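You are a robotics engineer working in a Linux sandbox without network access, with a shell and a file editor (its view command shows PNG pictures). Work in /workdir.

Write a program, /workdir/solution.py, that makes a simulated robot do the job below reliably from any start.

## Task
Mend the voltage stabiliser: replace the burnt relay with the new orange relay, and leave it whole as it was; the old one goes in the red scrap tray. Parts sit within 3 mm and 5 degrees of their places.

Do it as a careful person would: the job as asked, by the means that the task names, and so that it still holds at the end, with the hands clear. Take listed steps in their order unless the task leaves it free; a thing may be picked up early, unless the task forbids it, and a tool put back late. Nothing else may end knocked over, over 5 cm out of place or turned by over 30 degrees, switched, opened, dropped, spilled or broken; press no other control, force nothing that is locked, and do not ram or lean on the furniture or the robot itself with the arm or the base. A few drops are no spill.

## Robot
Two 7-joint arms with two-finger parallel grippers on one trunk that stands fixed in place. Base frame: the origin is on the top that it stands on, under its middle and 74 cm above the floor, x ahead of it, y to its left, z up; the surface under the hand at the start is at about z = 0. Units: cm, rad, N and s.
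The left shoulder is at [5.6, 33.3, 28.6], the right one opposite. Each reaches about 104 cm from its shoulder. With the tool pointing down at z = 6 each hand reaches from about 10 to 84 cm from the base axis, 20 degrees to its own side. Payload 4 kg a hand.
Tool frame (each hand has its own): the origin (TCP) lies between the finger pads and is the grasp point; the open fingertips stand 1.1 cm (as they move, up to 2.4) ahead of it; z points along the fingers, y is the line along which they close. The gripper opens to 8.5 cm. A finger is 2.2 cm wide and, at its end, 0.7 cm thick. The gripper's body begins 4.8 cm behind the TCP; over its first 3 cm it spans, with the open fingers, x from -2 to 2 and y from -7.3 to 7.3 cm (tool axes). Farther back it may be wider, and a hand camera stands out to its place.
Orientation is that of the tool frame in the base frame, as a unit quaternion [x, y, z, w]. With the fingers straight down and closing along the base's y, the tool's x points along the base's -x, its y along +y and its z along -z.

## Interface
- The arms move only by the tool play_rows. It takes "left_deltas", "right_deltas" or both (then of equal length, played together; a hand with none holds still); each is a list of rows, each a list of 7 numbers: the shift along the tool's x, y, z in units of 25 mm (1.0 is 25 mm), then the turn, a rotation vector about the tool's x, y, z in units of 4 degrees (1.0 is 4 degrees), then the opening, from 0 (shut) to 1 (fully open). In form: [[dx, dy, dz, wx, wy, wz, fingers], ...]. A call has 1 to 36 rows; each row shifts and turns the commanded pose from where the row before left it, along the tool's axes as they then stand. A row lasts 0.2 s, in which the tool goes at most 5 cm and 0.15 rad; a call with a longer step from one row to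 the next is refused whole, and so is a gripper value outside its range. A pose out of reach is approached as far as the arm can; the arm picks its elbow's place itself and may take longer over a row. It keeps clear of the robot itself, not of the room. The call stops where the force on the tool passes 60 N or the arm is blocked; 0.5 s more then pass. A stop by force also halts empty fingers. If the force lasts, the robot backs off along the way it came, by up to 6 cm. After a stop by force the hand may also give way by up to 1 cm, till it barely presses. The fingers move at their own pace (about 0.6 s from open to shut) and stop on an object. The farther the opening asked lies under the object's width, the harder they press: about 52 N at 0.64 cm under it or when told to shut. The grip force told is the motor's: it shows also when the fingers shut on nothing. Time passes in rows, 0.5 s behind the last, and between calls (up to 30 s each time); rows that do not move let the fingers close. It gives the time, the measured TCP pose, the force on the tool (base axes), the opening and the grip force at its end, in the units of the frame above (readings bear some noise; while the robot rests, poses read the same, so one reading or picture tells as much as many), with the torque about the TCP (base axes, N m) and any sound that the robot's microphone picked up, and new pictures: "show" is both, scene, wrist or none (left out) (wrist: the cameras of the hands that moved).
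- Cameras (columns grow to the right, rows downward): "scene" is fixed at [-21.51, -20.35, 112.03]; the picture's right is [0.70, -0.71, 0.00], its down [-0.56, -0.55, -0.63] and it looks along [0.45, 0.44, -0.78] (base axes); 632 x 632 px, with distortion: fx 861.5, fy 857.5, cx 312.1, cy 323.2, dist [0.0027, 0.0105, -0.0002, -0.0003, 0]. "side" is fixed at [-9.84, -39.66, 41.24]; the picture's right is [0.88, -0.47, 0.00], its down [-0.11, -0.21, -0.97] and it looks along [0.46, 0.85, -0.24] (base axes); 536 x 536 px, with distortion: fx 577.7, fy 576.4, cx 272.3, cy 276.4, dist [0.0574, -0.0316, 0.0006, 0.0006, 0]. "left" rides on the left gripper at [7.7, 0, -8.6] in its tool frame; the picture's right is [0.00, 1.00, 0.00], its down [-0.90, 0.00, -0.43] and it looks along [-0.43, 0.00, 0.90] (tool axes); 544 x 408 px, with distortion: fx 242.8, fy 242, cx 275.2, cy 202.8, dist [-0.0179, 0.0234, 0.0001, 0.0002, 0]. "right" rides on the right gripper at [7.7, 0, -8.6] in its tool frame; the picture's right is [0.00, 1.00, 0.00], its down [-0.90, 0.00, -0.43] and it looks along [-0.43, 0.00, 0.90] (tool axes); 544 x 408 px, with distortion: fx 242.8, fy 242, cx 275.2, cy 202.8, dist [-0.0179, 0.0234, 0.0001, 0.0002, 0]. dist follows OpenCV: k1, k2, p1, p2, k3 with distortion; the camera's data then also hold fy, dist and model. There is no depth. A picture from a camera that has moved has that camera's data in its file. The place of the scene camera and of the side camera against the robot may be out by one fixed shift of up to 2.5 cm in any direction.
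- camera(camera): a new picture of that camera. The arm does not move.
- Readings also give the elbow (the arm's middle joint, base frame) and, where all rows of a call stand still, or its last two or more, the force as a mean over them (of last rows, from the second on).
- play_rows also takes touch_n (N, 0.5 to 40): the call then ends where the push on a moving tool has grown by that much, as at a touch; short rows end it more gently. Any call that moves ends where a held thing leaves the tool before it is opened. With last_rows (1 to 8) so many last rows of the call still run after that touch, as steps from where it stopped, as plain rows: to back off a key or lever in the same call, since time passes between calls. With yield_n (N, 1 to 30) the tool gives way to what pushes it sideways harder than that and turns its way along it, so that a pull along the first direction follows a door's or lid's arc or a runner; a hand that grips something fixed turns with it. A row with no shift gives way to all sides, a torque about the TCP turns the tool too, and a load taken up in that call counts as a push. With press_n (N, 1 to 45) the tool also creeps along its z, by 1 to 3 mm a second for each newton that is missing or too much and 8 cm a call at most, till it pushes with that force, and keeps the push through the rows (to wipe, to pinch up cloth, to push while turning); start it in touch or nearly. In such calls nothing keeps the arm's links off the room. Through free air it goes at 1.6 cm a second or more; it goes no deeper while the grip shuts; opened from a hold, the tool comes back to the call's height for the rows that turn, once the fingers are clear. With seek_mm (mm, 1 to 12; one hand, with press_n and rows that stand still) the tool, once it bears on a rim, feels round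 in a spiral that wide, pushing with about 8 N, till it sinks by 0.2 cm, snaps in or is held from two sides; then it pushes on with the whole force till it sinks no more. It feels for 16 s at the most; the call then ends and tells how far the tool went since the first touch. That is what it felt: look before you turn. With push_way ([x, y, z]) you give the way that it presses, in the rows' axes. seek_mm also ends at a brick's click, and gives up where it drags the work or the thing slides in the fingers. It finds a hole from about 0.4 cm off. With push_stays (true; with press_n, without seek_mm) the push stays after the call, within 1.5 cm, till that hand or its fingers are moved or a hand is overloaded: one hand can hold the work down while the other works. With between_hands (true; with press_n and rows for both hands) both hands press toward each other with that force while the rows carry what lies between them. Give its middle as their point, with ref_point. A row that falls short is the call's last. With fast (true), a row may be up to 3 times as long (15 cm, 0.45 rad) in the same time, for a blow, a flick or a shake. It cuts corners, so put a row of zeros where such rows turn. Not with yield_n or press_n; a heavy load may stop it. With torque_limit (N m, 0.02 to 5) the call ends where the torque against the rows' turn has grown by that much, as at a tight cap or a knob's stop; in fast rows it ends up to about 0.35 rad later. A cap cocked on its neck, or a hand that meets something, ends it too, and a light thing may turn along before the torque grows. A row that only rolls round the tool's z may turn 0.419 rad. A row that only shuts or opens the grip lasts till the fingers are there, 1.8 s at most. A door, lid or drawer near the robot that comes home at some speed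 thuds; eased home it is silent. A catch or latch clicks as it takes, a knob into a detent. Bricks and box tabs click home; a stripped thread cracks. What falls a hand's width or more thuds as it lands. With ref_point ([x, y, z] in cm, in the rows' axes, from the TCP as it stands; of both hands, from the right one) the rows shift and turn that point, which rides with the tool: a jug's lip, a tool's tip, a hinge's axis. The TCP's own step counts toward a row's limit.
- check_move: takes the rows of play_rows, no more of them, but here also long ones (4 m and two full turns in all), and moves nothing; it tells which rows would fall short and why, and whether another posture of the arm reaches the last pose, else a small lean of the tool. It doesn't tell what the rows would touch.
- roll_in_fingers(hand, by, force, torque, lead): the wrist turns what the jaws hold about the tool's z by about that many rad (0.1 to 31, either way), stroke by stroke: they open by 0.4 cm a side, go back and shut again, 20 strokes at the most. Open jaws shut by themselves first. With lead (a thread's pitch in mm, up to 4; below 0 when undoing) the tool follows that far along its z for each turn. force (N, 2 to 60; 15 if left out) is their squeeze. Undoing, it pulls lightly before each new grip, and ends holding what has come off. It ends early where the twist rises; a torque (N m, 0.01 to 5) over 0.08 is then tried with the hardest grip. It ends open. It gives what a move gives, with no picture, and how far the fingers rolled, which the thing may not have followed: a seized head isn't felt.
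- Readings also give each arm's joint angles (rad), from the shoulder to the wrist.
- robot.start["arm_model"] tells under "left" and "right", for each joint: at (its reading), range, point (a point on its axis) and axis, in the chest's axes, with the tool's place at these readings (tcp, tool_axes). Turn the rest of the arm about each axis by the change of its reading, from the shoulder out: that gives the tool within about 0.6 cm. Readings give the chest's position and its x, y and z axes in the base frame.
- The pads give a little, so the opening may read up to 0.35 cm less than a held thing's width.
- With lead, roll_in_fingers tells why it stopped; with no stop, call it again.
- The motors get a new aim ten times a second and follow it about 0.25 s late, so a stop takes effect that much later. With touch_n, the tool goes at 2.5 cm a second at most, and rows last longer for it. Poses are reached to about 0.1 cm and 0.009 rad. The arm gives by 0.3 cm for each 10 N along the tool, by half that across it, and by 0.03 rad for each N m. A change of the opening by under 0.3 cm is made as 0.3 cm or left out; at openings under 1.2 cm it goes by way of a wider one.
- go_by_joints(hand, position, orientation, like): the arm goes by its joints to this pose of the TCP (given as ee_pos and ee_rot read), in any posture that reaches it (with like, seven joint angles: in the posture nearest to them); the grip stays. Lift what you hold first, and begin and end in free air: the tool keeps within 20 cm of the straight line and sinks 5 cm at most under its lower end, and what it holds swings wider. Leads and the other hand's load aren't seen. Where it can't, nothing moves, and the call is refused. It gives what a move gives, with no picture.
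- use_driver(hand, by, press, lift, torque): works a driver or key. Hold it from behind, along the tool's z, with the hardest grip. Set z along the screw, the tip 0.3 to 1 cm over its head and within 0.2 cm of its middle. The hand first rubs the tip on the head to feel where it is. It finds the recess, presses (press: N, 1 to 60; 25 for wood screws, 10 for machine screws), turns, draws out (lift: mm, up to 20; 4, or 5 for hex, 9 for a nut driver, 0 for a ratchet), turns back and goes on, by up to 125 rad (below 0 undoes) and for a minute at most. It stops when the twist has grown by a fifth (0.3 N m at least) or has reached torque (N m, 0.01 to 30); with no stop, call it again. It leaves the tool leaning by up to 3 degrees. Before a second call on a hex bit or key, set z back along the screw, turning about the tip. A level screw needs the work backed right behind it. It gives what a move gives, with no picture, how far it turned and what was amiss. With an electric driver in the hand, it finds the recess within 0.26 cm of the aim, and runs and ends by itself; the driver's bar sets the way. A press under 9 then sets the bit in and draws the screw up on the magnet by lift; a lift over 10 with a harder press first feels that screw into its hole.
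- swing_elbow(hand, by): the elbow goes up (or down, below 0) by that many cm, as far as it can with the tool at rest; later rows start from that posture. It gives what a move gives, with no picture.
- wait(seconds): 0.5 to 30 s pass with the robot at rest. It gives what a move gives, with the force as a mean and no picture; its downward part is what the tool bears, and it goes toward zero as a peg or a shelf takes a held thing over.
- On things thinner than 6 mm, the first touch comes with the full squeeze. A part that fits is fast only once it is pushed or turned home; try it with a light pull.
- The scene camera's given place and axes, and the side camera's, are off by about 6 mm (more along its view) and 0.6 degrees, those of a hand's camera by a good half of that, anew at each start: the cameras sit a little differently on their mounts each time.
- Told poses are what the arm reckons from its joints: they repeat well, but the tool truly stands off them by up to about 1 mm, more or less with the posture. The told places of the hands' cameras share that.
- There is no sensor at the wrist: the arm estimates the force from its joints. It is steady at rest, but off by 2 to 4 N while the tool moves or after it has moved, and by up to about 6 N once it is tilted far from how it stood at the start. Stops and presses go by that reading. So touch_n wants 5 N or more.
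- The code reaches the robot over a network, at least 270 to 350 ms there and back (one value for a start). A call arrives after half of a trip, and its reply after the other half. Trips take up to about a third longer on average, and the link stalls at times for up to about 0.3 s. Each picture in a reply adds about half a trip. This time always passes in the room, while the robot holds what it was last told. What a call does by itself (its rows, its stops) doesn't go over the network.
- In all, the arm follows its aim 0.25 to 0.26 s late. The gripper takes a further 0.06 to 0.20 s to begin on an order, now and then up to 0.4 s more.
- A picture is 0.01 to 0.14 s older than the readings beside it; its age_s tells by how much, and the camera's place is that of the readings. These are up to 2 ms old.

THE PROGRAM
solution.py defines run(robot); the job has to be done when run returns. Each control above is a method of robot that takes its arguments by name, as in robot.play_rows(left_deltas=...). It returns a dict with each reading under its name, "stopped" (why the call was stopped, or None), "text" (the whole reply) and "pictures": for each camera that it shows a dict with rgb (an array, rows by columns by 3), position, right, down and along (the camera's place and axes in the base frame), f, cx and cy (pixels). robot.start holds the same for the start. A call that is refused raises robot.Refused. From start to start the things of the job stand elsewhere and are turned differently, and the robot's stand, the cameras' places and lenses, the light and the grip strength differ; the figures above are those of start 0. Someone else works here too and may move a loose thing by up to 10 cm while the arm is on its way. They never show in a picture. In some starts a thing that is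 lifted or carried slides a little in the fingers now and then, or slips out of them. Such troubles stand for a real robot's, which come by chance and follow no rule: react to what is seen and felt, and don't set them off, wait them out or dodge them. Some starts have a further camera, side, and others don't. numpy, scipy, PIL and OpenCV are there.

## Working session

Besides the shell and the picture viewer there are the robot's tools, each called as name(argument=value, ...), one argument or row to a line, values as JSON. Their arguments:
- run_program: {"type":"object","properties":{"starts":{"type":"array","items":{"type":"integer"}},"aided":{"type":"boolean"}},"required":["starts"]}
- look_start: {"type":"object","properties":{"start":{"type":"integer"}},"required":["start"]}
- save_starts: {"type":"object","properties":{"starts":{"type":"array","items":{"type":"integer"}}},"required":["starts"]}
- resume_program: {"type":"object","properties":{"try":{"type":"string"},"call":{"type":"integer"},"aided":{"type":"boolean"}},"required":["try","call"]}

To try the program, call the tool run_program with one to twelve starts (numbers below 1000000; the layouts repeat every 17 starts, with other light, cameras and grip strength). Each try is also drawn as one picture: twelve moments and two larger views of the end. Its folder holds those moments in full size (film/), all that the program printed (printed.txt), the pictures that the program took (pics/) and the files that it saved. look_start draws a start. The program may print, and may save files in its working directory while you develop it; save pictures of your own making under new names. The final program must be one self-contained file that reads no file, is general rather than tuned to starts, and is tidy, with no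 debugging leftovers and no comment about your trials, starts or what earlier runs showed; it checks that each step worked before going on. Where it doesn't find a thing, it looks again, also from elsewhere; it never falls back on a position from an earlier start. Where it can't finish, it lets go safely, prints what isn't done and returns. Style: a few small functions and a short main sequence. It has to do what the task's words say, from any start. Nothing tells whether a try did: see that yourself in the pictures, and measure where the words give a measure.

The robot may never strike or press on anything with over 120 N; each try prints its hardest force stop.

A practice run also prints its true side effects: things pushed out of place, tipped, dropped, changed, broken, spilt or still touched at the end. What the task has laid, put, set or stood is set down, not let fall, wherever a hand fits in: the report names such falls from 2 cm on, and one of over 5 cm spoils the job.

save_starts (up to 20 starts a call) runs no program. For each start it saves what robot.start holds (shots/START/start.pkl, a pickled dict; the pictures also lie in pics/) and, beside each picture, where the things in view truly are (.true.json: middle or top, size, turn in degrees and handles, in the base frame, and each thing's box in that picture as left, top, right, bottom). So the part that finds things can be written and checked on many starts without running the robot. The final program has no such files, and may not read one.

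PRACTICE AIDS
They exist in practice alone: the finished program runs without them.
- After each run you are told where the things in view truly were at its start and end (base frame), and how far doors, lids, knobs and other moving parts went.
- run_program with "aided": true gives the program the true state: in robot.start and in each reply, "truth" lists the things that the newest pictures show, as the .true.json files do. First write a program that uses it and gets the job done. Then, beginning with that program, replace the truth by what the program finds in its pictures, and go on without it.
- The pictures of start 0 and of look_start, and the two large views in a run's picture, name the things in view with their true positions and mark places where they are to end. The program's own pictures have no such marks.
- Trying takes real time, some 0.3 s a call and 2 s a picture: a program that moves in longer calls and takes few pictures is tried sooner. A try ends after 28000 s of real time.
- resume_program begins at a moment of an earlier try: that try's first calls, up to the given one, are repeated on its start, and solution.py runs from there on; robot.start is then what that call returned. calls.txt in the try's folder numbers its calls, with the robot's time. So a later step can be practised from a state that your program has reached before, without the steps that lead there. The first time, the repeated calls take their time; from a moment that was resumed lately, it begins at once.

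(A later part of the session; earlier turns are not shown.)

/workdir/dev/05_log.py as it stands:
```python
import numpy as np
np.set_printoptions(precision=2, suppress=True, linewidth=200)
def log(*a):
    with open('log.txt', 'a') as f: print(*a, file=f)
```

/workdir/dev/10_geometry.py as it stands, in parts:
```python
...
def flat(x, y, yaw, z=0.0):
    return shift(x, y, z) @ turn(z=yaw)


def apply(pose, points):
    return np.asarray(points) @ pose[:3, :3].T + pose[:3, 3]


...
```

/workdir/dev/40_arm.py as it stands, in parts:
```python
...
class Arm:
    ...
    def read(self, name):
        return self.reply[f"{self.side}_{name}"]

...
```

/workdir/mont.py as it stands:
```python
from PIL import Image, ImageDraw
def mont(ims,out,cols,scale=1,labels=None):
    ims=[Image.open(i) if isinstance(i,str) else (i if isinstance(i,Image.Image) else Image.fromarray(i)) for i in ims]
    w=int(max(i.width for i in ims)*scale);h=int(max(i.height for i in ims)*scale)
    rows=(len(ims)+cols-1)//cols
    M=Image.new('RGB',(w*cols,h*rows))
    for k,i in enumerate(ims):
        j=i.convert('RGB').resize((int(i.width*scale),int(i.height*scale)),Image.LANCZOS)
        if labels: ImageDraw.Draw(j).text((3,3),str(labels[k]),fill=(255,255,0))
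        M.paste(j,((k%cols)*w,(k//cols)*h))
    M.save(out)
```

run_program(
  starts=[26,27,28,29,30,31,32,33],
  aided=true,
)

```text
start 26: the program crashed; ended at 22 s after 9 calls; force stops 0; side effects: none; picture: runs/015_start26/film.png
truly, at the start (base frame, cm): voltage stabiliser middle [27.6, 36.4, 3.9], turned -57.0 degrees; orange relay middle [24.8, 40.5, 9.1], turned 123.0 degrees; orange relay middle [30.3, 32.2, 9.1], turned 123.0 degrees; orange relay middle [29.2, 19.2, 1.2], turned -16.0 degrees; clear cover middle [27.6, 36.4, 10.8], turned -57.0 degrees; burnt relay middle [27.6, 36.4, 9.1], turned 123.0 degrees; red scrap tray top [23.3, 55.0, 0.4], turned 90.0 degrees; orange pack cover middle [41.3, -0.5, 6.6], turned -90.0 degrees; cell holder middle [31.3, -0.5, 0.9], turned -90.0 degrees; leaflet middle [53.2, 36.0, 13.3], turned -87.0 degrees; cell holder middle [21.8, -0.5, 0.9], turned -90.0 degrees; black thumb nut middle [38.3, -12.5, 0.8], turned 90.0 degrees; blue spacer middle [32.3, -12.5, 1.5], turned 90.0 degrees; relay block middle [21.8, 19.0, 0.8], turned -90.0 degrees; blue spacer middle [32.3, -17.5, 1.5], turned 90.0 degrees; leaflet middle [58.2, -17.5, 13.3], turned -90.0 degrees
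truly, at the end (base frame, cm): voltage stabiliser middle [27.6, 36.4, 3.9], turned -57.0 degrees; orange relay middle [24.8, 40.5, 9.1], turned 123.0 degrees; orange relay middle [30.3, 32.2, 9.1], turned 123.0 degrees; orange relay middle [29.2, 19.2, 1.2], turned -16.0 degrees; clear cover middle [27.6, 36.4, 10.8], turned -57.0 degrees; burnt relay middle [27.6, 36.4, 9.1], turned 123.0 degrees; red scrap tray top [23.3, 55.0, 0.4], turned 90.0 degrees; teal cell middle [26.6, -39.2, 3.8], turned 10.0 degrees; teal cell middle [26.6, -35.0, 3.8], turned 80.0 degrees; teal cell middle [26.6, -30.8, 3.8], turned -60.0 degrees; teal cell middle [22.0, -35.0, 3.8], turned 90.0 degrees; green contact board middle [36.0, -35.0, 2.1], turned -90.0 degrees; teal cell middle [22.0, -30.8, 3.8], turned 160.0 degrees; cell block middle [24.3, -35.0, 1.2], turned -90.0 degrees; cell holder middle [21.8, -0.5, 0.9], turned -90.0 degrees; relay block middle [21.8, 19.0, 0.8], turned -90.0 degrees
Traceback (most recent call last):
  File "solution.py", line 388, in run
    try: job(robot)
         ~~~^^^^^^^
  File "solution.py", line 402, in job
    arm.travel(room,view_poses(arm,room,apply(case(),[0,0,7]),25,b+tw+np.array([-0.3,0,0.3]))); look(arm,'study')
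                    ~~~~~~~~~~^^^^^^^^^^^^^^^^^^^^^^^^^^^^^^^^^^^^^^^^^^^^^^^^^^^^^^^^^^^^^^^
  File "solution.py", line 386, in view_poses
    return tools[np.argmin(arm.cost(room,tools,FINGERTIPS)+3*(leans-0.15)**2)]
                           ~~~~~~~~^^^^^^^^^^^^^^^^^^^^^^^
TypeError: Arm.cost() takes 3 positional arguments but 4 were given

start 27: the program crashed; ended at 21 s after 9 calls; force stops 0; side effects: none; picture: runs/015_start27/film.png
truly, at the start (base frame, cm): voltage stabiliser middle [34.9, 22.7, 3.9], turned -94.0 degrees; orange relay middle [35.3, 27.6, 9.1], turned 86.0 degrees; orange relay middle [34.6, 17.7, 9.1], turned 86.0 degrees; orange relay middle [34.2, -0.4, 1.2], turned -86.0 degrees; clear cover middle [34.9, 22.7, 10.8], turned -94.0 degrees; burnt relay middle [34.9, 22.7, 9.1], turned 86.0 degrees; red scrap tray top [28.3, 40.0, 0.4], turned 90.0 degrees; orange pack cover middle [46.3, -15.5, 6.6], turned -90.0 degrees; relay block middle [26.8, 4.0, 0.8], turned -90.0 degrees; cell holder middle [36.3, -15.5, 0.9], turned -90.0 degrees; cell holder middle [26.8, -15.5, 0.9], turned -90.0 degrees; yellow banana plug middle [40.7, 58.2, 0.6], turned 90.0 degrees; leaflet middle [57.7, 24.4, 13.3], turned -86.0 degrees; yellow banana plug middle [40.7, 63.4, 0.6], turned 90.0 degrees; red scrap tray middle [28.3, 40.0, 1.5], turned -90.0 degrees; yellow banana lead middle [28.4, 60.8, 0.3]
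truly, at the end (base frame, cm): voltage stabiliser middle [34.9, 22.7, 3.9], turned -94.0 degrees; orange relay middle [35.3, 27.6, 9.1], turned 86.0 degrees; orange relay middle [34.6, 17.7, 9.1], turned 86.0 degrees; orange relay middle [34.2, -0.4, 1.2], turned -86.0 degrees; clear cover middle [34.9, 22.7, 10.8], turned -94.0 degrees; burnt relay middle [34.9, 22.7, 9.1], turned 86.0 degrees; red scrap tray top [28.3, 40.0, 0.4], turned 90.0 degrees; teal cell middle [31.6, -45.8, 3.8], turned -60.0 degrees; teal cell middle [27.0, -45.8, 3.8], turned 160.0 degrees; teal cell middle [31.6, -50.0, 3.8], turned 80.0 degrees; teal cell middle [27.0, -50.0, 3.8], turned 90.0 degrees; teal cell middle [31.6, -54.2, 3.8], turned 10.0 degrees; blue spacer middle [37.3, -32.5, 1.5], turned 90.0 degrees; cell block middle [29.3, -50.0, 1.2], turned -90.0 degrees; fuse block middle [39.8, -38.7, 0.7], turned -90.0 degrees; green contact board middle [41.0, -50.0, 2.1], turned -90.0 degrees
Traceback (most recent call last):
  File "solution.py", line 388, in run
    try: job(robot)
         ~~~^^^^^^^
  File "solution.py", line 402, in job
    arm.travel(room,view_poses(arm,room,apply(case(),[0,0,7]),25,b+tw+np.array([-0.3,0,0.3]))); look(arm,'study')
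                    ~~~~~~~~~~^^^^^^^^^^^^^^^^^^^^^^^^^^^^^^^^^^^^^^^^^^^^^^^^^^^^^^^^^^^^^^^
  File "solution.py", line 386, in view_poses
    return tools[np.argmin(arm.cost(room,tools,FINGERTIPS)+3*(leans-0.15)**2)]
                           ~~~~~~~~^^^^^^^^^^^^^^^^^^^^^^^
TypeError: Arm.cost() takes 3 positional arguments but 4 were given

start 28: the program crashed; ended at 22 s after 9 calls; force stops 0; side effects: none; picture: runs/015_start28/film.png
truly, at the start (base frame, cm): voltage stabiliser middle [20.0, 27.8, 3.9], turned -98.0 degrees; orange relay middle [20.7, 32.7, 9.1], turned 82.0 degrees; orange relay middle [19.2, 22.8, 9.1], turned 82.0 degrees; orange relay middle [32.4, 17.5, 1.2], turned -2.0 degrees; clear cover middle [20.0, 27.8, 10.8], turned -98.0 degrees; burnt relay middle [20.0, 27.8, 9.1], turned 82.0 degrees; red scrap tray top [23.3, 45.0, 0.4], turned 90.0 degrees; orange pack cover middle [41.3, -10.5, 6.6], turned -90.0 degrees; cell holder middle [31.3, -10.5, 0.9], turned -90.0 degrees; relay block middle [21.8, 9.0, 0.8], turned -90.0 degrees; leaflet middle [49.3, 26.4, 13.3], turned -97.0 degrees; cell holder middle [21.8, -10.5, 0.9], turned -90.0 degrees; yellow banana plug middle [35.7, 63.2, 0.6], turned 90.0 degrees; red scrap tray middle [23.3, 45.0, 1.5], turned -90.0 degrees; black thumb nut middle [38.3, -22.5, 0.8], turned 90.0 degrees; blue spacer middle [32.3, -22.5, 1.5], turned 90.0 degrees
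truly, at the end (base frame, cm): voltage stabiliser middle [20.0, 27.8, 3.9], turned -98.0 degrees; orange relay middle [20.7, 32.7, 9.1], turned 82.0 degrees; orange relay middle [19.2, 22.8, 9.1], turned 82.0 degrees; orange relay middle [32.4, 17.5, 1.2], turned -2.0 degrees; clear cover middle [20.0, 27.8, 10.8], turned -98.0 degrees; burnt relay middle [20.0, 27.8, 9.1], turned 82.0 degrees; red scrap tray top [23.3, 45.0, 0.4], turned 90.0 degrees; teal cell middle [26.6, -40.8, 3.8], turned -60.0 degrees; teal cell middle [26.6, -45.0, 3.8], turned 80.0 degrees; teal cell middle [26.6, -49.2, 3.8], turned 10.0 degrees; teal cell middle [22.0, -40.8, 3.8], turned 160.0 degrees; teal cell middle [22.0, -45.0, 3.8], turned 90.0 degrees; green contact board middle [36.0, -45.0, 2.1], turned -90.0 degrees; board rest middle [36.0, -45.0, 0.7], turned -90.0 degrees; cell block middle [24.3, -45.0, 1.2], turned -90.0 degrees; fuse block middle [34.8, -33.7, 0.7], turned -90.0 degrees
Traceback (most recent call last):
  File "solution.py", line 388, in run
    try: job(robot)
         ~~~^^^^^^^
  File "solution.py", line 402, in job
    arm.travel(room,view_poses(arm,room,apply(case(),[0,0,7]),25,b+tw+np.array([-0.3,0,0.3]))); look(arm,'study')
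                    ~~~~~~~~~~^^^^^^^^^^^^^^^^^^^^^^^^^^^^^^^^^^^^^^^^^^^^^^^^^^^^^^^^^^^^^^^
  File "solution.py", line 386, in view_poses
    return tools[np.argmin(arm.cost(room,tools,FINGERTIPS)+3*(leans-0.15)**2)]
                           ~~~~~~~~^^^^^^^^^^^^^^^^^^^^^^^
TypeError: Arm.cost() takes 3 positional arguments but 4 were given

start 29: the program crashed; ended at 22 s after 9 calls; force stops 0; side effects: none; picture: runs/015_start29/film.png
truly, at the start (base frame, cm): voltage stabiliser middle [32.6, 36.0, 3.9], turned -65.0 degrees; orange relay middle [30.4, 40.6, 9.1], turned 115.0 degrees; orange relay middle [34.7, 31.5, 9.1], turned 115.0 degrees; orange relay middle [18.7, 26.1, 1.2], turned 119.0 degrees; clear cover middle [32.6, 36.0, 10.8], turned -65.0 degrees; burnt relay middle [32.6, 36.0, 9.1], turned 115.0 degrees; red scrap tray top [28.3, 55.0, 0.4], turned 90.0 degrees; orange pack cover middle [46.3, -0.5, 6.6], turned -90.0 degrees; cell holder middle [36.3, -0.5, 0.9], turned -90.0 degrees; cell holder middle [26.8, -0.5, 0.9], turned -90.0 degrees; blue spacer middle [37.3, -12.5, 1.5], turned 90.0 degrees; black thumb nut middle [43.3, -12.5, 0.8], turned 90.0 degrees; relay block middle [26.8, 19.0, 0.8], turned -90.0 degrees; blue spacer middle [37.3, -17.5, 1.5], turned 90.0 degrees; black thumb nut middle [43.3, -18.0, 0.8], turned 90.0 degrees; battery pack base middle [28.3, -17.5, 4.4], turned -90.0 degrees
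truly, at the end (base frame, cm): voltage stabiliser middle [32.6, 36.0, 3.9], turned -65.0 degrees; orange relay middle [30.4, 40.6, 9.1], turned 115.0 degrees; orange relay middle [34.7, 31.5, 9.1], turned 115.0 degrees; orange relay middle [18.7, 26.1, 1.2], turned 119.0 degrees; clear cover middle [32.6, 36.0, 10.8], turned -65.0 degrees; burnt relay middle [32.6, 36.0, 9.1], turned 115.0 degrees; red scrap tray top [28.3, 55.0, 0.4], turned 90.0 degrees; teal cell middle [31.6, -39.2, 3.8], turned 10.0 degrees; teal cell middle [31.6, -35.0, 3.8], turned 80.0 degrees; teal cell middle [27.0, -35.0, 3.8], turned 90.0 degrees; teal cell middle [31.6, -30.8, 3.8], turned -60.0 degrees; teal cell middle [27.0, -30.8, 3.8], turned 160.0 degrees; cell block middle [29.3, -35.0, 1.2], turned -90.0 degrees; green contact board middle [41.0, -35.0, 2.1], turned -90.0 degrees; cell holder middle [26.8, -0.5, 0.9], turned -90.0 degrees; fuse block middle [39.8, -23.7, 0.7], turned -90.0 degrees
Traceback (most recent call last):
  File "solution.py", line 388, in run
    try: job(robot)
         ~~~^^^^^^^
  File "solution.py", line 402, in job
    arm.travel(room,view_poses(arm,room,apply(case(),[0,0,7]),25,b+tw+np.array([-0.3,0,0.3]))); look(arm,'study')
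                    ~~~~~~~~~~^^^^^^^^^^^^^^^^^^^^^^^^^^^^^^^^^^^^^^^^^^^^^^^^^^^^^^^^^^^^^^^
  File "solution.py", line 386, in view_poses
    return tools[np.argmin(arm.cost(room,tools,FINGERTIPS)+3*(leans-0.15)**2)]
                           ~~~~~~~~^^^^^^^^^^^^^^^^^^^^^^^
TypeError: Arm.cost() takes 3 positional arguments but 4 were given

start 30: the program crashed; ended at 22 s after 9 calls; force stops 0; side effects: none; picture: runs/015_start30/film.png
truly, at the start (base frame, cm): voltage stabiliser middle [28.6, 27.0, 3.9], turned -72.0 degrees; orange relay middle [27.1, 31.8, 9.1], turned 108.0 degrees; orange relay middle [30.1, 22.3, 9.1], turned 108.0 degrees; orange relay middle [0.9, 21.4, 1.2], turned 159.0 degrees; clear cover middle [28.6, 27.0, 10.8], turned -72.0 degrees; burnt relay middle [28.6, 27.0, 9.1], turned 108.0 degrees; red scrap tray top [23.3, 45.0, 0.4], turned 90.0 degrees; orange pack cover middle [41.3, -10.5, 6.6], turned -90.0 degrees; leaflet middle [53.2, 25.0, 13.3], turned -93.0 degrees; relay block middle [21.8, 9.0, 0.8], turned -90.0 degrees; cell holder middle [31.3, -10.5, 0.9], turned -90.0 degrees; red scrap tray middle [23.3, 45.0, 1.5], turned -90.0 degrees; yellow banana plug middle [35.7, 63.2, 0.6], turned 90.0 degrees; cell holder middle [21.8, -10.5, 0.9], turned -90.0 degrees; yellow banana plug middle [35.7, 68.4, 0.6], turned 90.0 degrees; yellow banana lead middle [23.5, 65.8, 0.3]
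truly, at the end (base frame, cm): voltage stabiliser middle [28.6, 27.0, 3.9], turned -72.0 degrees; orange relay middle [27.1, 31.8, 9.1], turned 108.0 degrees; orange relay middle [30.1, 22.3, 9.1], turned 108.0 degrees; orange relay middle [0.9, 21.4, 1.2], turned 159.0 degrees; clear cover middle [28.6, 27.0, 10.8], turned -72.0 degrees; burnt relay middle [28.6, 27.0, 9.1], turned 108.0 degrees; red scrap tray top [23.3, 45.0, 0.4], turned 90.0 degrees; teal cell middle [26.6, -40.8, 3.8], turned -60.0 degrees; teal cell middle [26.6, -45.0, 3.8], turned 80.0 degrees; teal cell middle [26.6, -49.2, 3.8], turned 10.0 degrees; teal cell middle [22.0, -40.8, 3.8], turned 160.0 degrees; teal cell middle [22.0, -45.0, 3.8], turned 90.0 degrees; green contact board middle [36.0, -45.0, 2.1], turned -90.0 degrees; cell block middle [24.3, -45.0, 1.2], turned -90.0 degrees; fuse block middle [34.8, -33.7, 0.7], turned -90.0 degrees; relay block middle [21.8, 9.0, 0.8], turned -90.0 degrees
Traceback (most recent call last):
  File "solution.py", line 388, in run
    try: job(robot)
         ~~~^^^^^^^
  File "solution.py", line 402, in job
    arm.travel(room,view_poses(arm,room,apply(case(),[0,0,7]),25,b+tw+np.array([-0.3,0,0.3]))); look(arm,'study')
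                    ~~~~~~~~~~^^^^^^^^^^^^^^^^^^^^^^^^^^^^^^^^^^^^^^^^^^^^^^^^^^^^^^^^^^^^^^^
  File "solution.py", line 386, in view_poses
    return tools[np.argmin(arm.cost(room,tools,FINGERTIPS)+3*(leans-0.15)**2)]
                           ~~~~~~~~^^^^^^^^^^^^^^^^^^^^^^^
TypeError: Arm.cost() takes 3 positional arguments but 4 were given

start 31: the program crashed; ended at 22 s after 9 calls; force stops 0; side effects: none; picture: runs/015_start31/film.png
truly, at the start (base frame, cm): voltage stabiliser middle [18.6, 20.0, 3.9], turned -92.0 degrees; orange relay middle [18.8, 25.0, 9.1], turned 88.0 degrees; orange relay middle [18.5, 15.0, 9.1], turned 88.0 degrees; orange relay middle [12.5, -1.9, 1.2], turned -81.0 degrees; clear cover middle [18.6, 20.0, 10.8], turned -92.0 degrees; burnt relay middle [18.6, 20.0, 9.1], turned 88.0 degrees; red scrap tray top [37.9, 31.0, 0.4], turned 4.0 degrees; orange pack cover middle [46.3, -15.5, 6.6], turned -90.0 degrees; relay block middle [26.8, 4.0, 0.8], turned -90.0 degrees; yellow banana plug middle [40.7, 58.2, 0.6], turned 90.0 degrees; cell holder middle [36.3, -15.5, 0.9], turned -90.0 degrees; leaflet middle [59.3, 23.3, 13.3], turned -100.0 degrees; red scrap tray middle [37.9, 31.0, 1.5], turned -176.0 degrees; yellow banana plug middle [40.7, 63.4, 0.6], turned 90.0 degrees; cell holder middle [26.8, -15.5, 0.9], turned -90.0 degrees; yellow banana lead middle [28.4, 60.8, 0.3]
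truly, at the end (base frame, cm): voltage stabiliser middle [18.6, 20.0, 3.9], turned -92.0 degrees; orange relay middle [18.8, 25.0, 9.1], turned 88.0 degrees; orange relay middle [18.5, 15.0, 9.1], turned 88.0 degrees; orange relay middle [12.5, -1.9, 1.2], turned -81.0 degrees; clear cover middle [18.6, 20.0, 10.8], turned -92.0 degrees; burnt relay middle [18.6, 20.0, 9.1], turned 88.0 degrees; red scrap tray top [37.9, 31.0, 0.4], turned 4.0 degrees; teal cell middle [31.6, -45.8, 3.8], turned -60.0 degrees; teal cell middle [27.0, -45.8, 3.8], turned 160.0 degrees; teal cell middle [31.6, -50.0, 3.8], turned 80.0 degrees; teal cell middle [27.0, -50.0, 3.8], turned 90.0 degrees; teal cell middle [31.6, -54.2, 3.8], turned 10.0 degrees; blue spacer middle [37.3, -32.5, 1.5], turned 90.0 degrees; cell block middle [29.3, -50.0, 1.2], turned -90.0 degrees; fuse block middle [39.8, -38.7, 0.7], turned -90.0 degrees; green contact board middle [41.0, -50.0, 2.1], turned -90.0 degrees
Traceback (most recent call last):
  File "solution.py", line 388, in run
    try: job(robot)
         ~~~^^^^^^^
  File "solution.py", line 402, in job
    arm.travel(room,view_poses(arm,room,apply(case(),[0,0,7]),25,b+tw+np.array([-0.3,0,0.3]))); look(arm,'study')
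                    ~~~~~~~~~~^^^^^^^^^^^^^^^^^^^^^^^^^^^^^^^^^^^^^^^^^^^^^^^^^^^^^^^^^^^^^^^
  File "solution.py", line 386, in view_poses
    return tools[np.argmin(arm.cost(room,tools,FINGERTIPS)+3*(leans-0.15)**2)]
                           ~~~~~~~~^^^^^^^^^^^^^^^^^^^^^^^
TypeError: Arm.cost() takes 3 positional arguments but 4 were given

start 32: the program crashed; ended at 22 s after 9 calls; force stops 0; side effects: none; picture: runs/015_start32/film.png
truly, at the start (base frame, cm): voltage stabiliser middle [22.5, 19.8, 3.9], turned -83.0 degrees; orange relay middle [21.9, 24.7, 9.1], turned 97.0 degrees; orange relay middle [23.1, 14.8, 9.1], turned 97.0 degrees; orange relay middle [10.8, 12.1, 1.2], turned -31.0 degrees; clear cover middle [22.5, 19.8, 10.8], turned -83.0 degrees; burnt relay middle [22.5, 19.8, 9.1], turned 97.0 degrees; red scrap tray top [28.3, 40.0, 0.4], turned 90.0 degrees; leaflet middle [54.5, 14.0, 13.3], turned -93.0 degrees; orange pack cover middle [46.3, -15.5, 6.6], turned -90.0 degrees; yellow banana plug middle [40.7, 58.2, 0.6], turned 90.0 degrees; relay block middle [26.8, 4.0, 0.8], turned -90.0 degrees; red scrap tray middle [28.3, 40.0, 1.5], turned -90.0 degrees; cell holder middle [36.3, -15.5, 0.9], turned -90.0 degrees; yellow banana plug middle [40.7, 63.4, 0.6], turned 90.0 degrees; yellow banana lead middle [28.5, 60.8, 0.3]; cell holder middle [26.8, -15.5, 0.9], turned -90.0 degrees
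truly, at the end (base frame, cm): voltage stabiliser middle [22.5, 19.8, 3.9], turned -83.0 degrees; orange relay middle [21.9, 24.7, 9.1], turned 97.0 degrees; orange relay middle [23.1, 14.8, 9.1], turned 97.0 degrees; orange relay middle [10.8, 12.1, 1.2], turned -31.0 degrees; clear cover middle [22.5, 19.8, 10.8], turned -83.0 degrees; burnt relay middle [22.5, 19.8, 9.1], turned 97.0 degrees; teal cell middle [31.6, -45.8, 3.8], turned -60.0 degrees; teal cell middle [27.0, -45.8, 3.8], turned 160.0 degrees; teal cell middle [31.6, -50.0, 3.8], turned 80.0 degrees; teal cell middle [27.0, -50.0, 3.8], turned 90.0 degrees; teal cell middle [31.6, -54.2, 3.8], turned 10.0 degrees; blue spacer middle [37.3, -32.5, 1.5], turned 90.0 degrees; cell block middle [29.3, -50.0, 1.2], turned -90.0 degrees; fuse block middle [39.8, -38.7, 0.7], turned -90.0 degrees; green contact board middle [41.0, -50.0, 2.1], turned -90.0 degrees; battery pack base middle [28.3, -32.5, 4.4], turned -90.0 degrees
Traceback (most recent call last):
  File "solution.py", line 388, in run
    try: job(robot)
         ~~~^^^^^^^
  File "solution.py", line 402, in job
    arm.travel(room,view_poses(arm,room,apply(case(),[0,0,7]),25,b+tw+np.array([-0.3,0,0.3]))); look(arm,'study')
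                    ~~~~~~~~~~^^^^^^^^^^^^^^^^^^^^^^^^^^^^^^^^^^^^^^^^^^^^^^^^^^^^^^^^^^^^^^^
  File "solution.py", line 386, in view_poses
    return tools[np.argmin(arm.cost(room,tools,FINGERTIPS)+3*(leans-0.15)**2)]
                           ~~~~~~~~^^^^^^^^^^^^^^^^^^^^^^^
TypeError: Arm.cost() takes 3 positional arguments but 4 were given

start 33: the program crashed; ended at 22 s after 9 calls; force stops 0; side effects: none; picture: runs/015_start33/film.png
truly, at the start (base frame, cm): voltage stabiliser middle [28.6, 28.2, 3.9], turned -85.0 degrees; orange relay middle [28.1, 33.2, 9.1], turned 95.0 degrees; orange relay middle [29.0, 23.3, 9.1], turned 95.0 degrees; orange relay middle [40.3, 19.5, 1.2], turned -108.0 degrees; clear cover middle [28.6, 28.2, 10.8], turned -85.0 degrees; burnt relay middle [28.6, 28.2, 9.1], turned 95.0 degrees; red scrap tray top [28.3, 45.0, 0.4], turned 90.0 degrees; orange pack cover middle [46.3, -10.5, 6.6], turned -90.0 degrees; relay block middle [26.8, 9.0, 0.8], turned -90.0 degrees; leaflet middle [54.9, 24.1, 13.3], turned -89.0 degrees; cell holder middle [36.3, -10.5, 0.9], turned -90.0 degrees; red scrap tray middle [28.3, 45.0, 1.5], turned -90.0 degrees; cell holder middle [26.8, -10.5, 0.9], turned -90.0 degrees; yellow banana plug middle [40.7, 63.2, 0.6], turned 90.0 degrees; blue spacer middle [37.3, -22.5, 1.5], turned 90.0 degrees
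truly, at the end (base frame, cm): voltage stabiliser middle [28.6, 28.2, 3.9], turned -85.0 degrees; orange relay middle [28.1, 33.2, 9.1], turned 95.0 degrees; orange relay middle [29.0, 23.3, 9.1], turned 95.0 degrees; orange relay middle [40.3, 19.5, 1.2], turned -108.0 degrees; clear cover middle [28.6, 28.2, 10.8], turned -85.0 degrees; burnt relay middle [28.6, 28.2, 9.1], turned 95.0 degrees; red scrap tray top [28.3, 45.0, 0.4], turned 90.0 degrees; teal cell middle [31.6, -40.8, 3.8], turned -60.0 degrees; teal cell middle [31.6, -45.0, 3.8], turned 80.0 degrees; teal cell middle [27.0, -40.8, 3.8], turned 160.0 degrees; teal cell middle [27.0, -45.0, 3.8], turned 90.0 degrees; teal cell middle [31.6, -49.2, 3.8], turned 10.0 degrees; cell block middle [29.3, -45.0, 1.2], turned -90.0 degrees; green contact board middle [41.0, -45.0, 2.1], turned -90.0 degrees; board rest middle [41.0, -45.0, 0.7], turned -90.0 degrees; fuse block middle [39.8, -33.7, 0.7], turned -90.0 degrees
Traceback (most recent call last):
  File "solution.py", line 388, in run
    try: job(robot)
         ~~~^^^^^^^
  File "solution.py", line 402, in job
    arm.travel(room,view_poses(arm,room,apply(case(),[0,0,7]),25,b+tw+np.array([-0.3,0,0.3]))); look(arm,'study')
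                    ~~~~~~~~~~^^^^^^^^^^^^^^^^^^^^^^^^^^^^^^^^^^^^^^^^^^^^^^^^^^^^^^^^^^^^^^^
  File "solution.py", line 386, in view_poses
    return tools[np.argmin(arm.cost(room,tools,FINGERTIPS)+3*(leans-0.15)**2)]
                           ~~~~~~~~^^^^^^^^^^^^^^^^^^^^^^^
TypeError: Arm.cost() takes 3 positional arguments but 4 were given
```

```bash
cd /workdir && sed -i 's/arm.cost(room,tools,FINGERTIPS)/arm.cost(room,tools)+room.crowding(tools,FINGERTIPS)/' dev/50_aided.py && cat dev/05_log.py dev/10_geometry.py dev/30_room.py dev/40_arm.py dev/50_aided.py > solution.py; python -c "import solution"
```

```text
(no output)
```

run_program(
  starts=[30],
  aided=true,
)

```text
start 30: the program ran to its end; ended at 272 s after 130 calls; force stops 0; side effects: none; picture: runs/016_start30/film.png
truly, at the start (base frame, cm): voltage stabiliser middle [28.6, 27.0, 3.9], turned -72.0 degrees; orange relay middle [27.1, 31.8, 9.1], turned 108.0 degrees; orange relay middle [30.1, 22.3, 9.1], turned 108.0 degrees; orange relay middle [0.9, 21.4, 1.2], turned 159.0 degrees; clear cover middle [28.6, 27.0, 10.8], turned -72.0 degrees; burnt relay middle [28.6, 27.0, 9.1], turned 108.0 degrees; red scrap tray top [23.3, 45.0, 0.4], turned 90.0 degrees; orange pack cover middle [41.3, -10.5, 6.6], turned -90.0 degrees; leaflet middle [53.2, 25.0, 13.3], turned -93.0 degrees; relay block middle [21.8, 9.0, 0.8], turned -90.0 degrees; cell holder middle [31.3, -10.5, 0.9], turned -90.0 degrees; red scrap tray middle [23.3, 45.0, 1.5], turned -90.0 degrees; yellow banana plug middle [35.7, 63.2, 0.6], turned 90.0 degrees; cell holder middle [21.8, -10.5, 0.9], turned -90.0 degrees; yellow banana plug middle [35.7, 68.4, 0.6], turned 90.0 degrees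; yellow banana lead middle [23.5, 65.8, 0.3]
truly, at the end (base frame, cm): voltage stabiliser middle [28.6, 27.0, 3.9], turned -72.0 degrees; orange relay middle [27.1, 31.8, 9.1], turned 108.0 degrees; orange relay middle [30.1, 22.3, 9.1], turned 108.0 degrees; orange relay middle [28.6, 27.0, 9.1], turned 108.0 degrees; clear cover middle [28.6, 27.0, 10.8], turned -72.0 degrees; burnt relay middle [23.3, 45.1, 2.6], turned 180.0 degrees; red scrap tray top [23.3, 45.0, 0.4], turned 90.0 degrees; leaflet middle [53.2, 25.0, 13.3], turned -93.0 degrees; red scrap tray middle [23.3, 45.0, 1.5], turned -90.0 degrees; relay block middle [21.8, 9.0, 0.8], turned -90.0 degrees; teal cell middle [26.6, -40.8, 3.8], turned -60.0 degrees; teal cell middle [26.6, -45.0, 3.8], turned 80.0 degrees; teal cell middle [26.6, -49.2, 3.8], turned 10.0 degrees; teal cell middle [22.0, -40.8, 3.8], turned 160.0 degrees; teal cell middle [22.0, -45.0, 3.8], turned 90.0 degrees; green contact board middle [36.0, -45.0, 2.1], turned -90.0 degrees
```

```bash
cd /workdir && grep -v "^pull\|^slid\|^grip [0-9]\|^down None" runs/016_start30/log.txt | cut -c1-170
```

```text
moved none
grip new relay False 48.7 2.8 [12.94 -1.98  2.89  0.05 -0.44] [ 10.67 -11.82   2.89] [45.08 -1.47  2.89  1.73 -0.44]
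grip new relay True 53.2 2.8 [12.94 -1.98  2.89 -3.09  0.44] [34.6   8.35  2.89] [37.77 -0.71  2.89 -1.91  0.44]
   moved orange relay [34.5, 8.4, 7.4] -60.0 90
set True [ 0.06 -0.01 -0.1 ] [0.457, 0.771, 0.051, 1.892, -0.534, 0.826, 2.641] [32.59, 20.51, 58.7]
   moved orange relay [34.5, 8.3, 1.2] -60.0 90
grip new relay True 4.1 2.8 [37.25 -0.75  2.81 -1.87 -0.7 ] [35.2   6.61  3.66] [39.36 -0.74  3.66  1.78  0.87]
   moved orange relay [12.1, -12.0, 8.2] -90.0 0
set True [-0.05  0.02  0.  ] [0.782, 1.094, -0.323, 1.459, -0.457, 1.176, 2.433] [32.91, 7.2, 48.11]
   moved orange relay [12.1, -12.0, 2.2] -90.0 0
grip cover True 3.7 1.4 [23.54 -0.27 15.22 -0.99 -0.17] [12.   13.7   8.17] [20.23 -1.27  8.17 -0.3  -0.17]
   moved clear cover [12.1, 13.9, 9.8] -90.0 0
set True [ 0.05 -0.04  0.02] [1.161, 0.365, -0.206, 2.424, 0.213, 0.546, 0.019] [12.4, 19.59, 68.01]
   moved clear cover [12.1, 14.0, 3.8] -90.0 0
grip burnt relay True 6.1 2.4 [23.54 -0.27 11.2  -0.99 -0.17] [23.59 45.    4.65] [21.27  0.6   4.65 -0.6  -0.17]
   moved burnt relay [23.4, 45.1, 8.5] 180.0 0
set True [ 0.01 -0.01  0.08] [-0.175, 0.497, 0.403, 2.461, -0.25, 0.382, 0.785] [25.91, 37.1, 65.49]
   moved burnt relay [23.3, 45.1, 2.6] 180.0 0
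grip new relay True 6.0 2.4 [45.43 -1.44  4.33 -0.13  0.  ] [28.6  27.   11.18] [23.38 -0.26 11.18  2.15  0.  ]
   moved orange relay [28.7, 27.1, 15.0] 108.0 0
push touch the force on the tool changed  None [] [-0.1   0.    0.88] [0.1, 1.8, -1.0]
push press None snap [] [-0.07  0.04 -0.01] [-7.0, 5.4, 44.9]
push still None None [] [-0.07  0.04 -0.01] [-7.0, 5.5, 44.9]
   moved orange relay [28.6, 27.0, 9.1] 108.0 0
grip cover True 3.6 1.4 [20.26 -1.27  8.22 -0.31 -0.17] [28.69 26.72 15.17] [23.54 -0.27 15.17 -0.99 -0.17]
   moved clear cover [28.7, 27.0, 16.7] -72.0 0
push touch  the force on the tool changed None [] [-0.   -0.05  0.19] [-1.3, 2.0, 1.3]
push press None snap [] [-0.06 -0.03  0.06] [-8.9, 5.3, 42.3]
push still None None [] [-0.06 -0.03  0.06] [-8.9, 5.2, 42.4]
   moved clear cover [28.6, 27.0, 10.8] -72.0 0
```

```bash
cd /workdir && cat runs/016_start30/pics/004_left.json; echo; python - <<'E'
import pickle
s=pickle.load(open('/workdir/shots/5/start.pkl','rb'))
print({k:(v if k!='rgb' else (v.shape,v.dtype)) for k,v in s['pictures']['left'].items()})
E
cat > tmp/data.py <<'E'
import sys,glob,json,os; sys.path.insert(0,'/workdir')
import numpy as np, cv2
from mont import mont
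def shots(r):
    fs=sorted(glob.glob(f'/workdir/runs/{r}/pics/*_left.png'))[1:]
    out=[]
    for f,l in zip(fs,open(f'/workdir/runs/{r}/meta.txt')):
        m=json.loads(l); m['file']=f; m['run']=r; m['tool']=np.array(m['tool']); out.append(m)
    return out
def picture(m):
    p=json.load(open(m['file'][:-3]+'json')); p['rgb']=cv2.imread(m['file'])[...,::-1].copy(); return p
RUNS=[os.path.basename(os.path.dirname(f)) for f in sorted(glob.glob('/workdir/runs/*/meta.txt')) if int(f.split('/')[-2][:3])>=12]
E
python - <<'E'
import sys; sys.path.insert(0,'/workdir/tmp')
from data import *
mont([shots(r)[2]['file'] for r in RUNS[:18]]+[shots('016_start30')[3]['file'],shots('014_start25')[1]['file']],'/workdir/tmp/m.png',4,0.7,RUNS[:18]+['30','25'])
E
```

```text
{'position': array([34.76, 46.2 , 40.97]), 'right': array([ 2.1e-03,  1.0e+00, -2.0e-04]), 'down': array([ 0.9024, -0.0019,  0.4308]), 'along': array([ 0.4308, -0.0011, -0.9024]), 'f': 242.8, 'cx': 275.2, 'cy': 202.8, 'fy': 242.0, 'dist': array([-0.0179,  0.0234,  0.0001,  0.0002,  0.    ]), 'model': 'radial', 'age_s': 0.108, 'rgb': ((408, 544, 3), dtype('uint8'))}cat: runs/016_start30/pics/004_left.json: No such file or directory
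```

View /workdir/tmp/m.png

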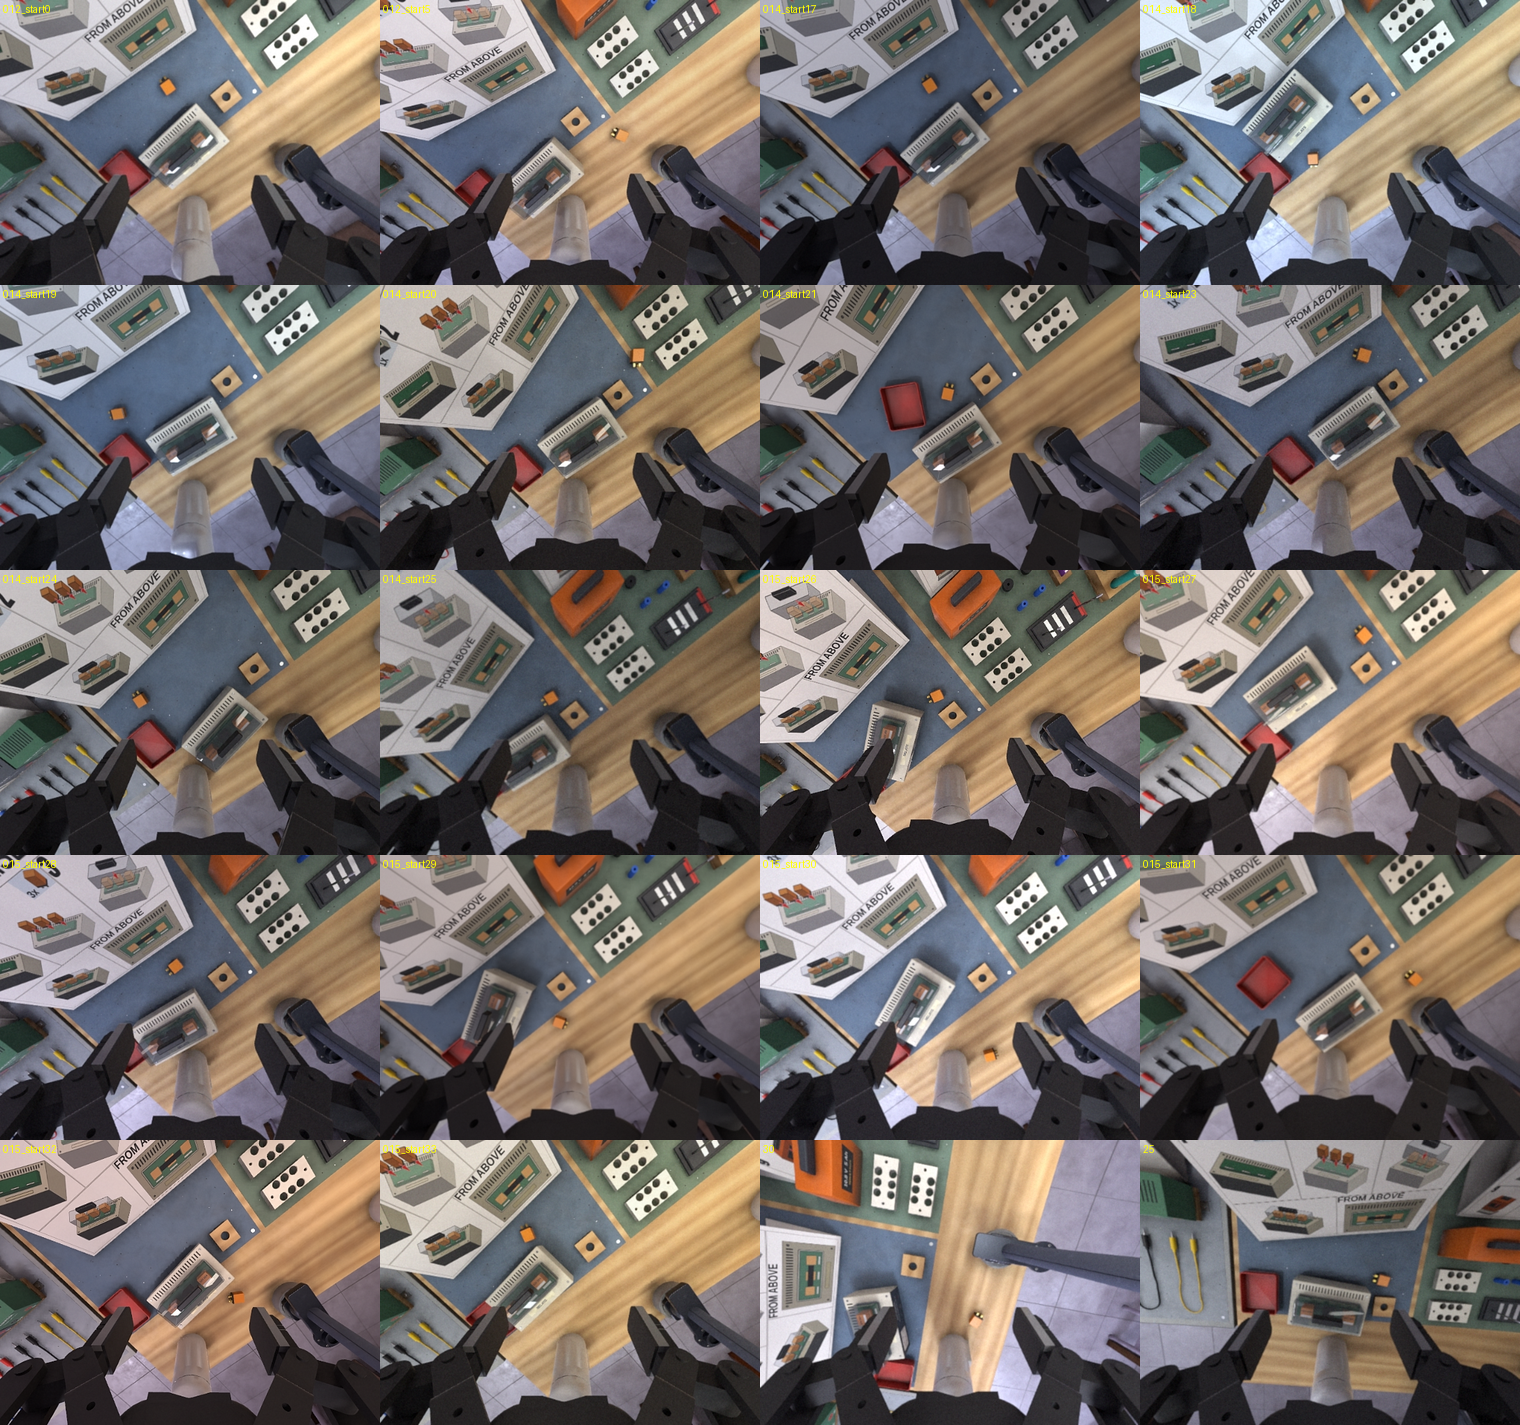

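```bash
cd /workdir && cat runs/016_start30/pics/$(ls runs/016_start30/pics | grep left.json | sed -n 2p) | tr -d ' \n'; echo; cat > tmp/v0.py <<'E'
import sys; sys.path.insert(0,'/workdir/tmp')
from data import *
exec(open('/workdir/dev/10_geometry.py').read())
np.set_printoptions(precision=2,suppress=True,linewidth=200)
def cam(p):
    C=np.eye(4); C[:3]=np.array([p['right'],p['down'],p['along'],p['position']]).T; return C
def proj(p,X):
    q=apply(inv(cam(p)),X); return q[...,:2]/q[...,2:]*p['f']+[p['cx'],p['cy']]
if __name__=='__main__':
    tiles=[];lab=[]
    for r in RUNS:
        for m in shots(r):
            if m['tag'] not in('survey','inspect','study'): continue
            k=shots(r)[3]['known']['orange relay']; p=picture(m); u=proj(p,k['centre'])
            if 20<u[0]<520 and 20<u[1]<250 or (200<u[0]<350 and 20<u[1]<340):
                if k['centre'][0]<24 or m['tag']=='survey' and len(tiles)%2==0:
                    t=cv2.getRectSubPix(p['rgb'],(48,48),tuple(map(float,u))); tiles.append(cv2.resize(t[...,::-1],None,fx=3,fy=3,interpolation=cv2.INTER_CUBIC)); lab.append(r[9:])
    print(len(tiles))
    for i,t in enumerate(tiles): cv2.imwrite(f'/workdir/tmp/t{i}.png',t)
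    mont([f'/workdir/tmp/t{i}.png' for i in range(len(tiles))],'/workdir/tmp/m.png',8,1,lab)
    for r in RUNS:
        a=picture(shots(r)[1])['rgb'].astype(float); a=cv2.GaussianBlur(a,(0,0),1.5).reshape(-1,3); o=np.argsort(a.min(1)); n=len(o)
        w=a[o[int(n*.9):int(n*.99)]].mean(0); print(r[9:],w.round(),np.log(w/w[1])[[0,2]],a[o[:n//20]].mean(0).round(),end=' | ')
E
python tmp/v0.py
```

```text
{"position":[29.87,56.94,48.1],"right":[0.711,-0.7032,0.0011],"down":[-0.6825,-0.6897,0.2417],"along":[-0.1692,-0.1727,-0.9703],"f":242.8,"cx":275.2,"cy":202.8,"fy":242.0,"dist":[-0.0179,0.0234,0.0001,0.0002,0],"model":"radial","age_s":0.041}
27
0 [176. 173. 176.] [0.02 0.02] [22. 18. 20.] | 5 [210. 203. 209.] [0.03 0.03] [37. 24. 22.] | 17 [156. 156. 170.] [-0.    0.08] [19. 15. 17.] | 18 [195. 207. 227.] [-0.06  0.09] [30. 27. 29.] | 19 [164. 169. 182.] [-0.03  0.08] [23. 20. 22.] | 20 [195. 189. 188.] [ 0.03 -0.01] [31. 23. 21.] | 21 [166. 160. 169.] [0.03 0.06] [22. 17. 17.] | 23 [164. 162. 173.] [0.02 0.07] [20. 17. 21.] | 24 [178. 176. 180.] [0.01 0.02] [22. 19. 21.] | 25 [171. 168. 171.] [0.02 0.02] [31. 20. 17.] | 26 [212. 202. 205.] [0.05 0.01] [34. 24. 22.] | 27 [215. 204. 201.] [ 0.05 -0.02] [35. 26. 24.] | 28 [184. 177. 193.] [0.04 0.09] [35. 22. 20.] | 29 [174. 163. 161.] [ 0.07 -0.01] [29. 18. 15.] | 30 [243. 240. 243.] [0.01 0.01] [38. 29. 30.] | 31 [183. 174. 179.] [0.05 0.03] [27. 21. 20.] | 32 [178. 161. 164.] [0.1  0.01] [22. 16. 16.] | 33 [198. 191. 183.] [ 0.04 -0.05] [39. 25. 18.] | 30 [242. 239. 242.] [0.01 0.01] [37. 29. 30.] | 
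```

View /workdir/tmp/m.png

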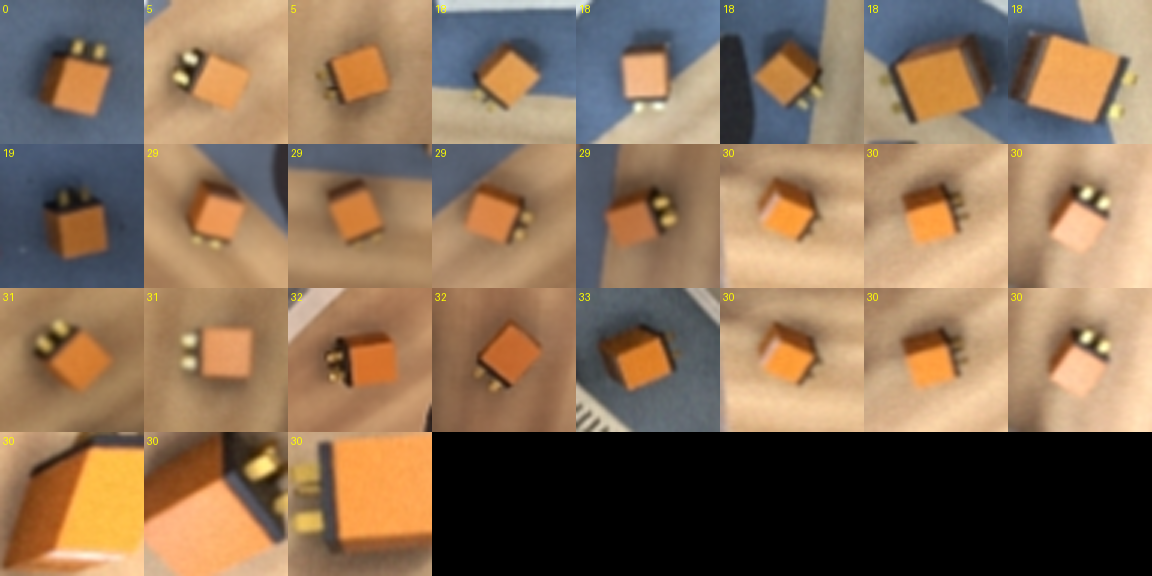

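```bash
cd /workdir && cat > tmp/v1.py <<'E'
from v0 import *
def ortho(m,z,pose,xr=11,yr=7,s=60):
    p=picture(m); X,Y=np.meshgrid(np.arange(-xr,xr,1/s),np.arange(yr,-yr,-1/s))
    u=proj(p,apply(pose,np.stack([X,Y,X*0+z],-1))).astype(np.float32)
    im=cv2.remap(p['rgb'][...,::-1],u[...,0],u[...,1],cv2.INTER_CUBIC)
    for x in range(-xr,xr): cv2.line(im,((x+xr)*s,0),((x+xr)*s,12),(0,255,255),1); cv2.putText(im,str(x),((x+xr)*s,24),0,0.4,(0,255,255))
    for y in range(-yr,yr): cv2.line(im,(0,(yr-y)*s),(12,(yr-y)*s),(0,255,255),1); cv2.putText(im,str(y),(14,(yr-y)*s),0,0.4,(0,255,255))
    return im
def case(m):
    k=m['known']['voltage stabiliser']; return flat(*k['centre'][:2],np.radians(k['yaw']+180))
if __name__=='__main__':
    S=shots('014_start24'); a=[m for m in S if m['tag']=='study'][0]; b=[m for m in shots('014_start23') if m['tag']=='carry new relay'][-1]
    cv2.imwrite('/workdir/tmp/m.png',np.vstack([ortho(a,7,case(a),s=50),ortho(b,7.8,case(b),s=50)]))
E
cd tmp && python v1.py
```

```text
(no output)
```

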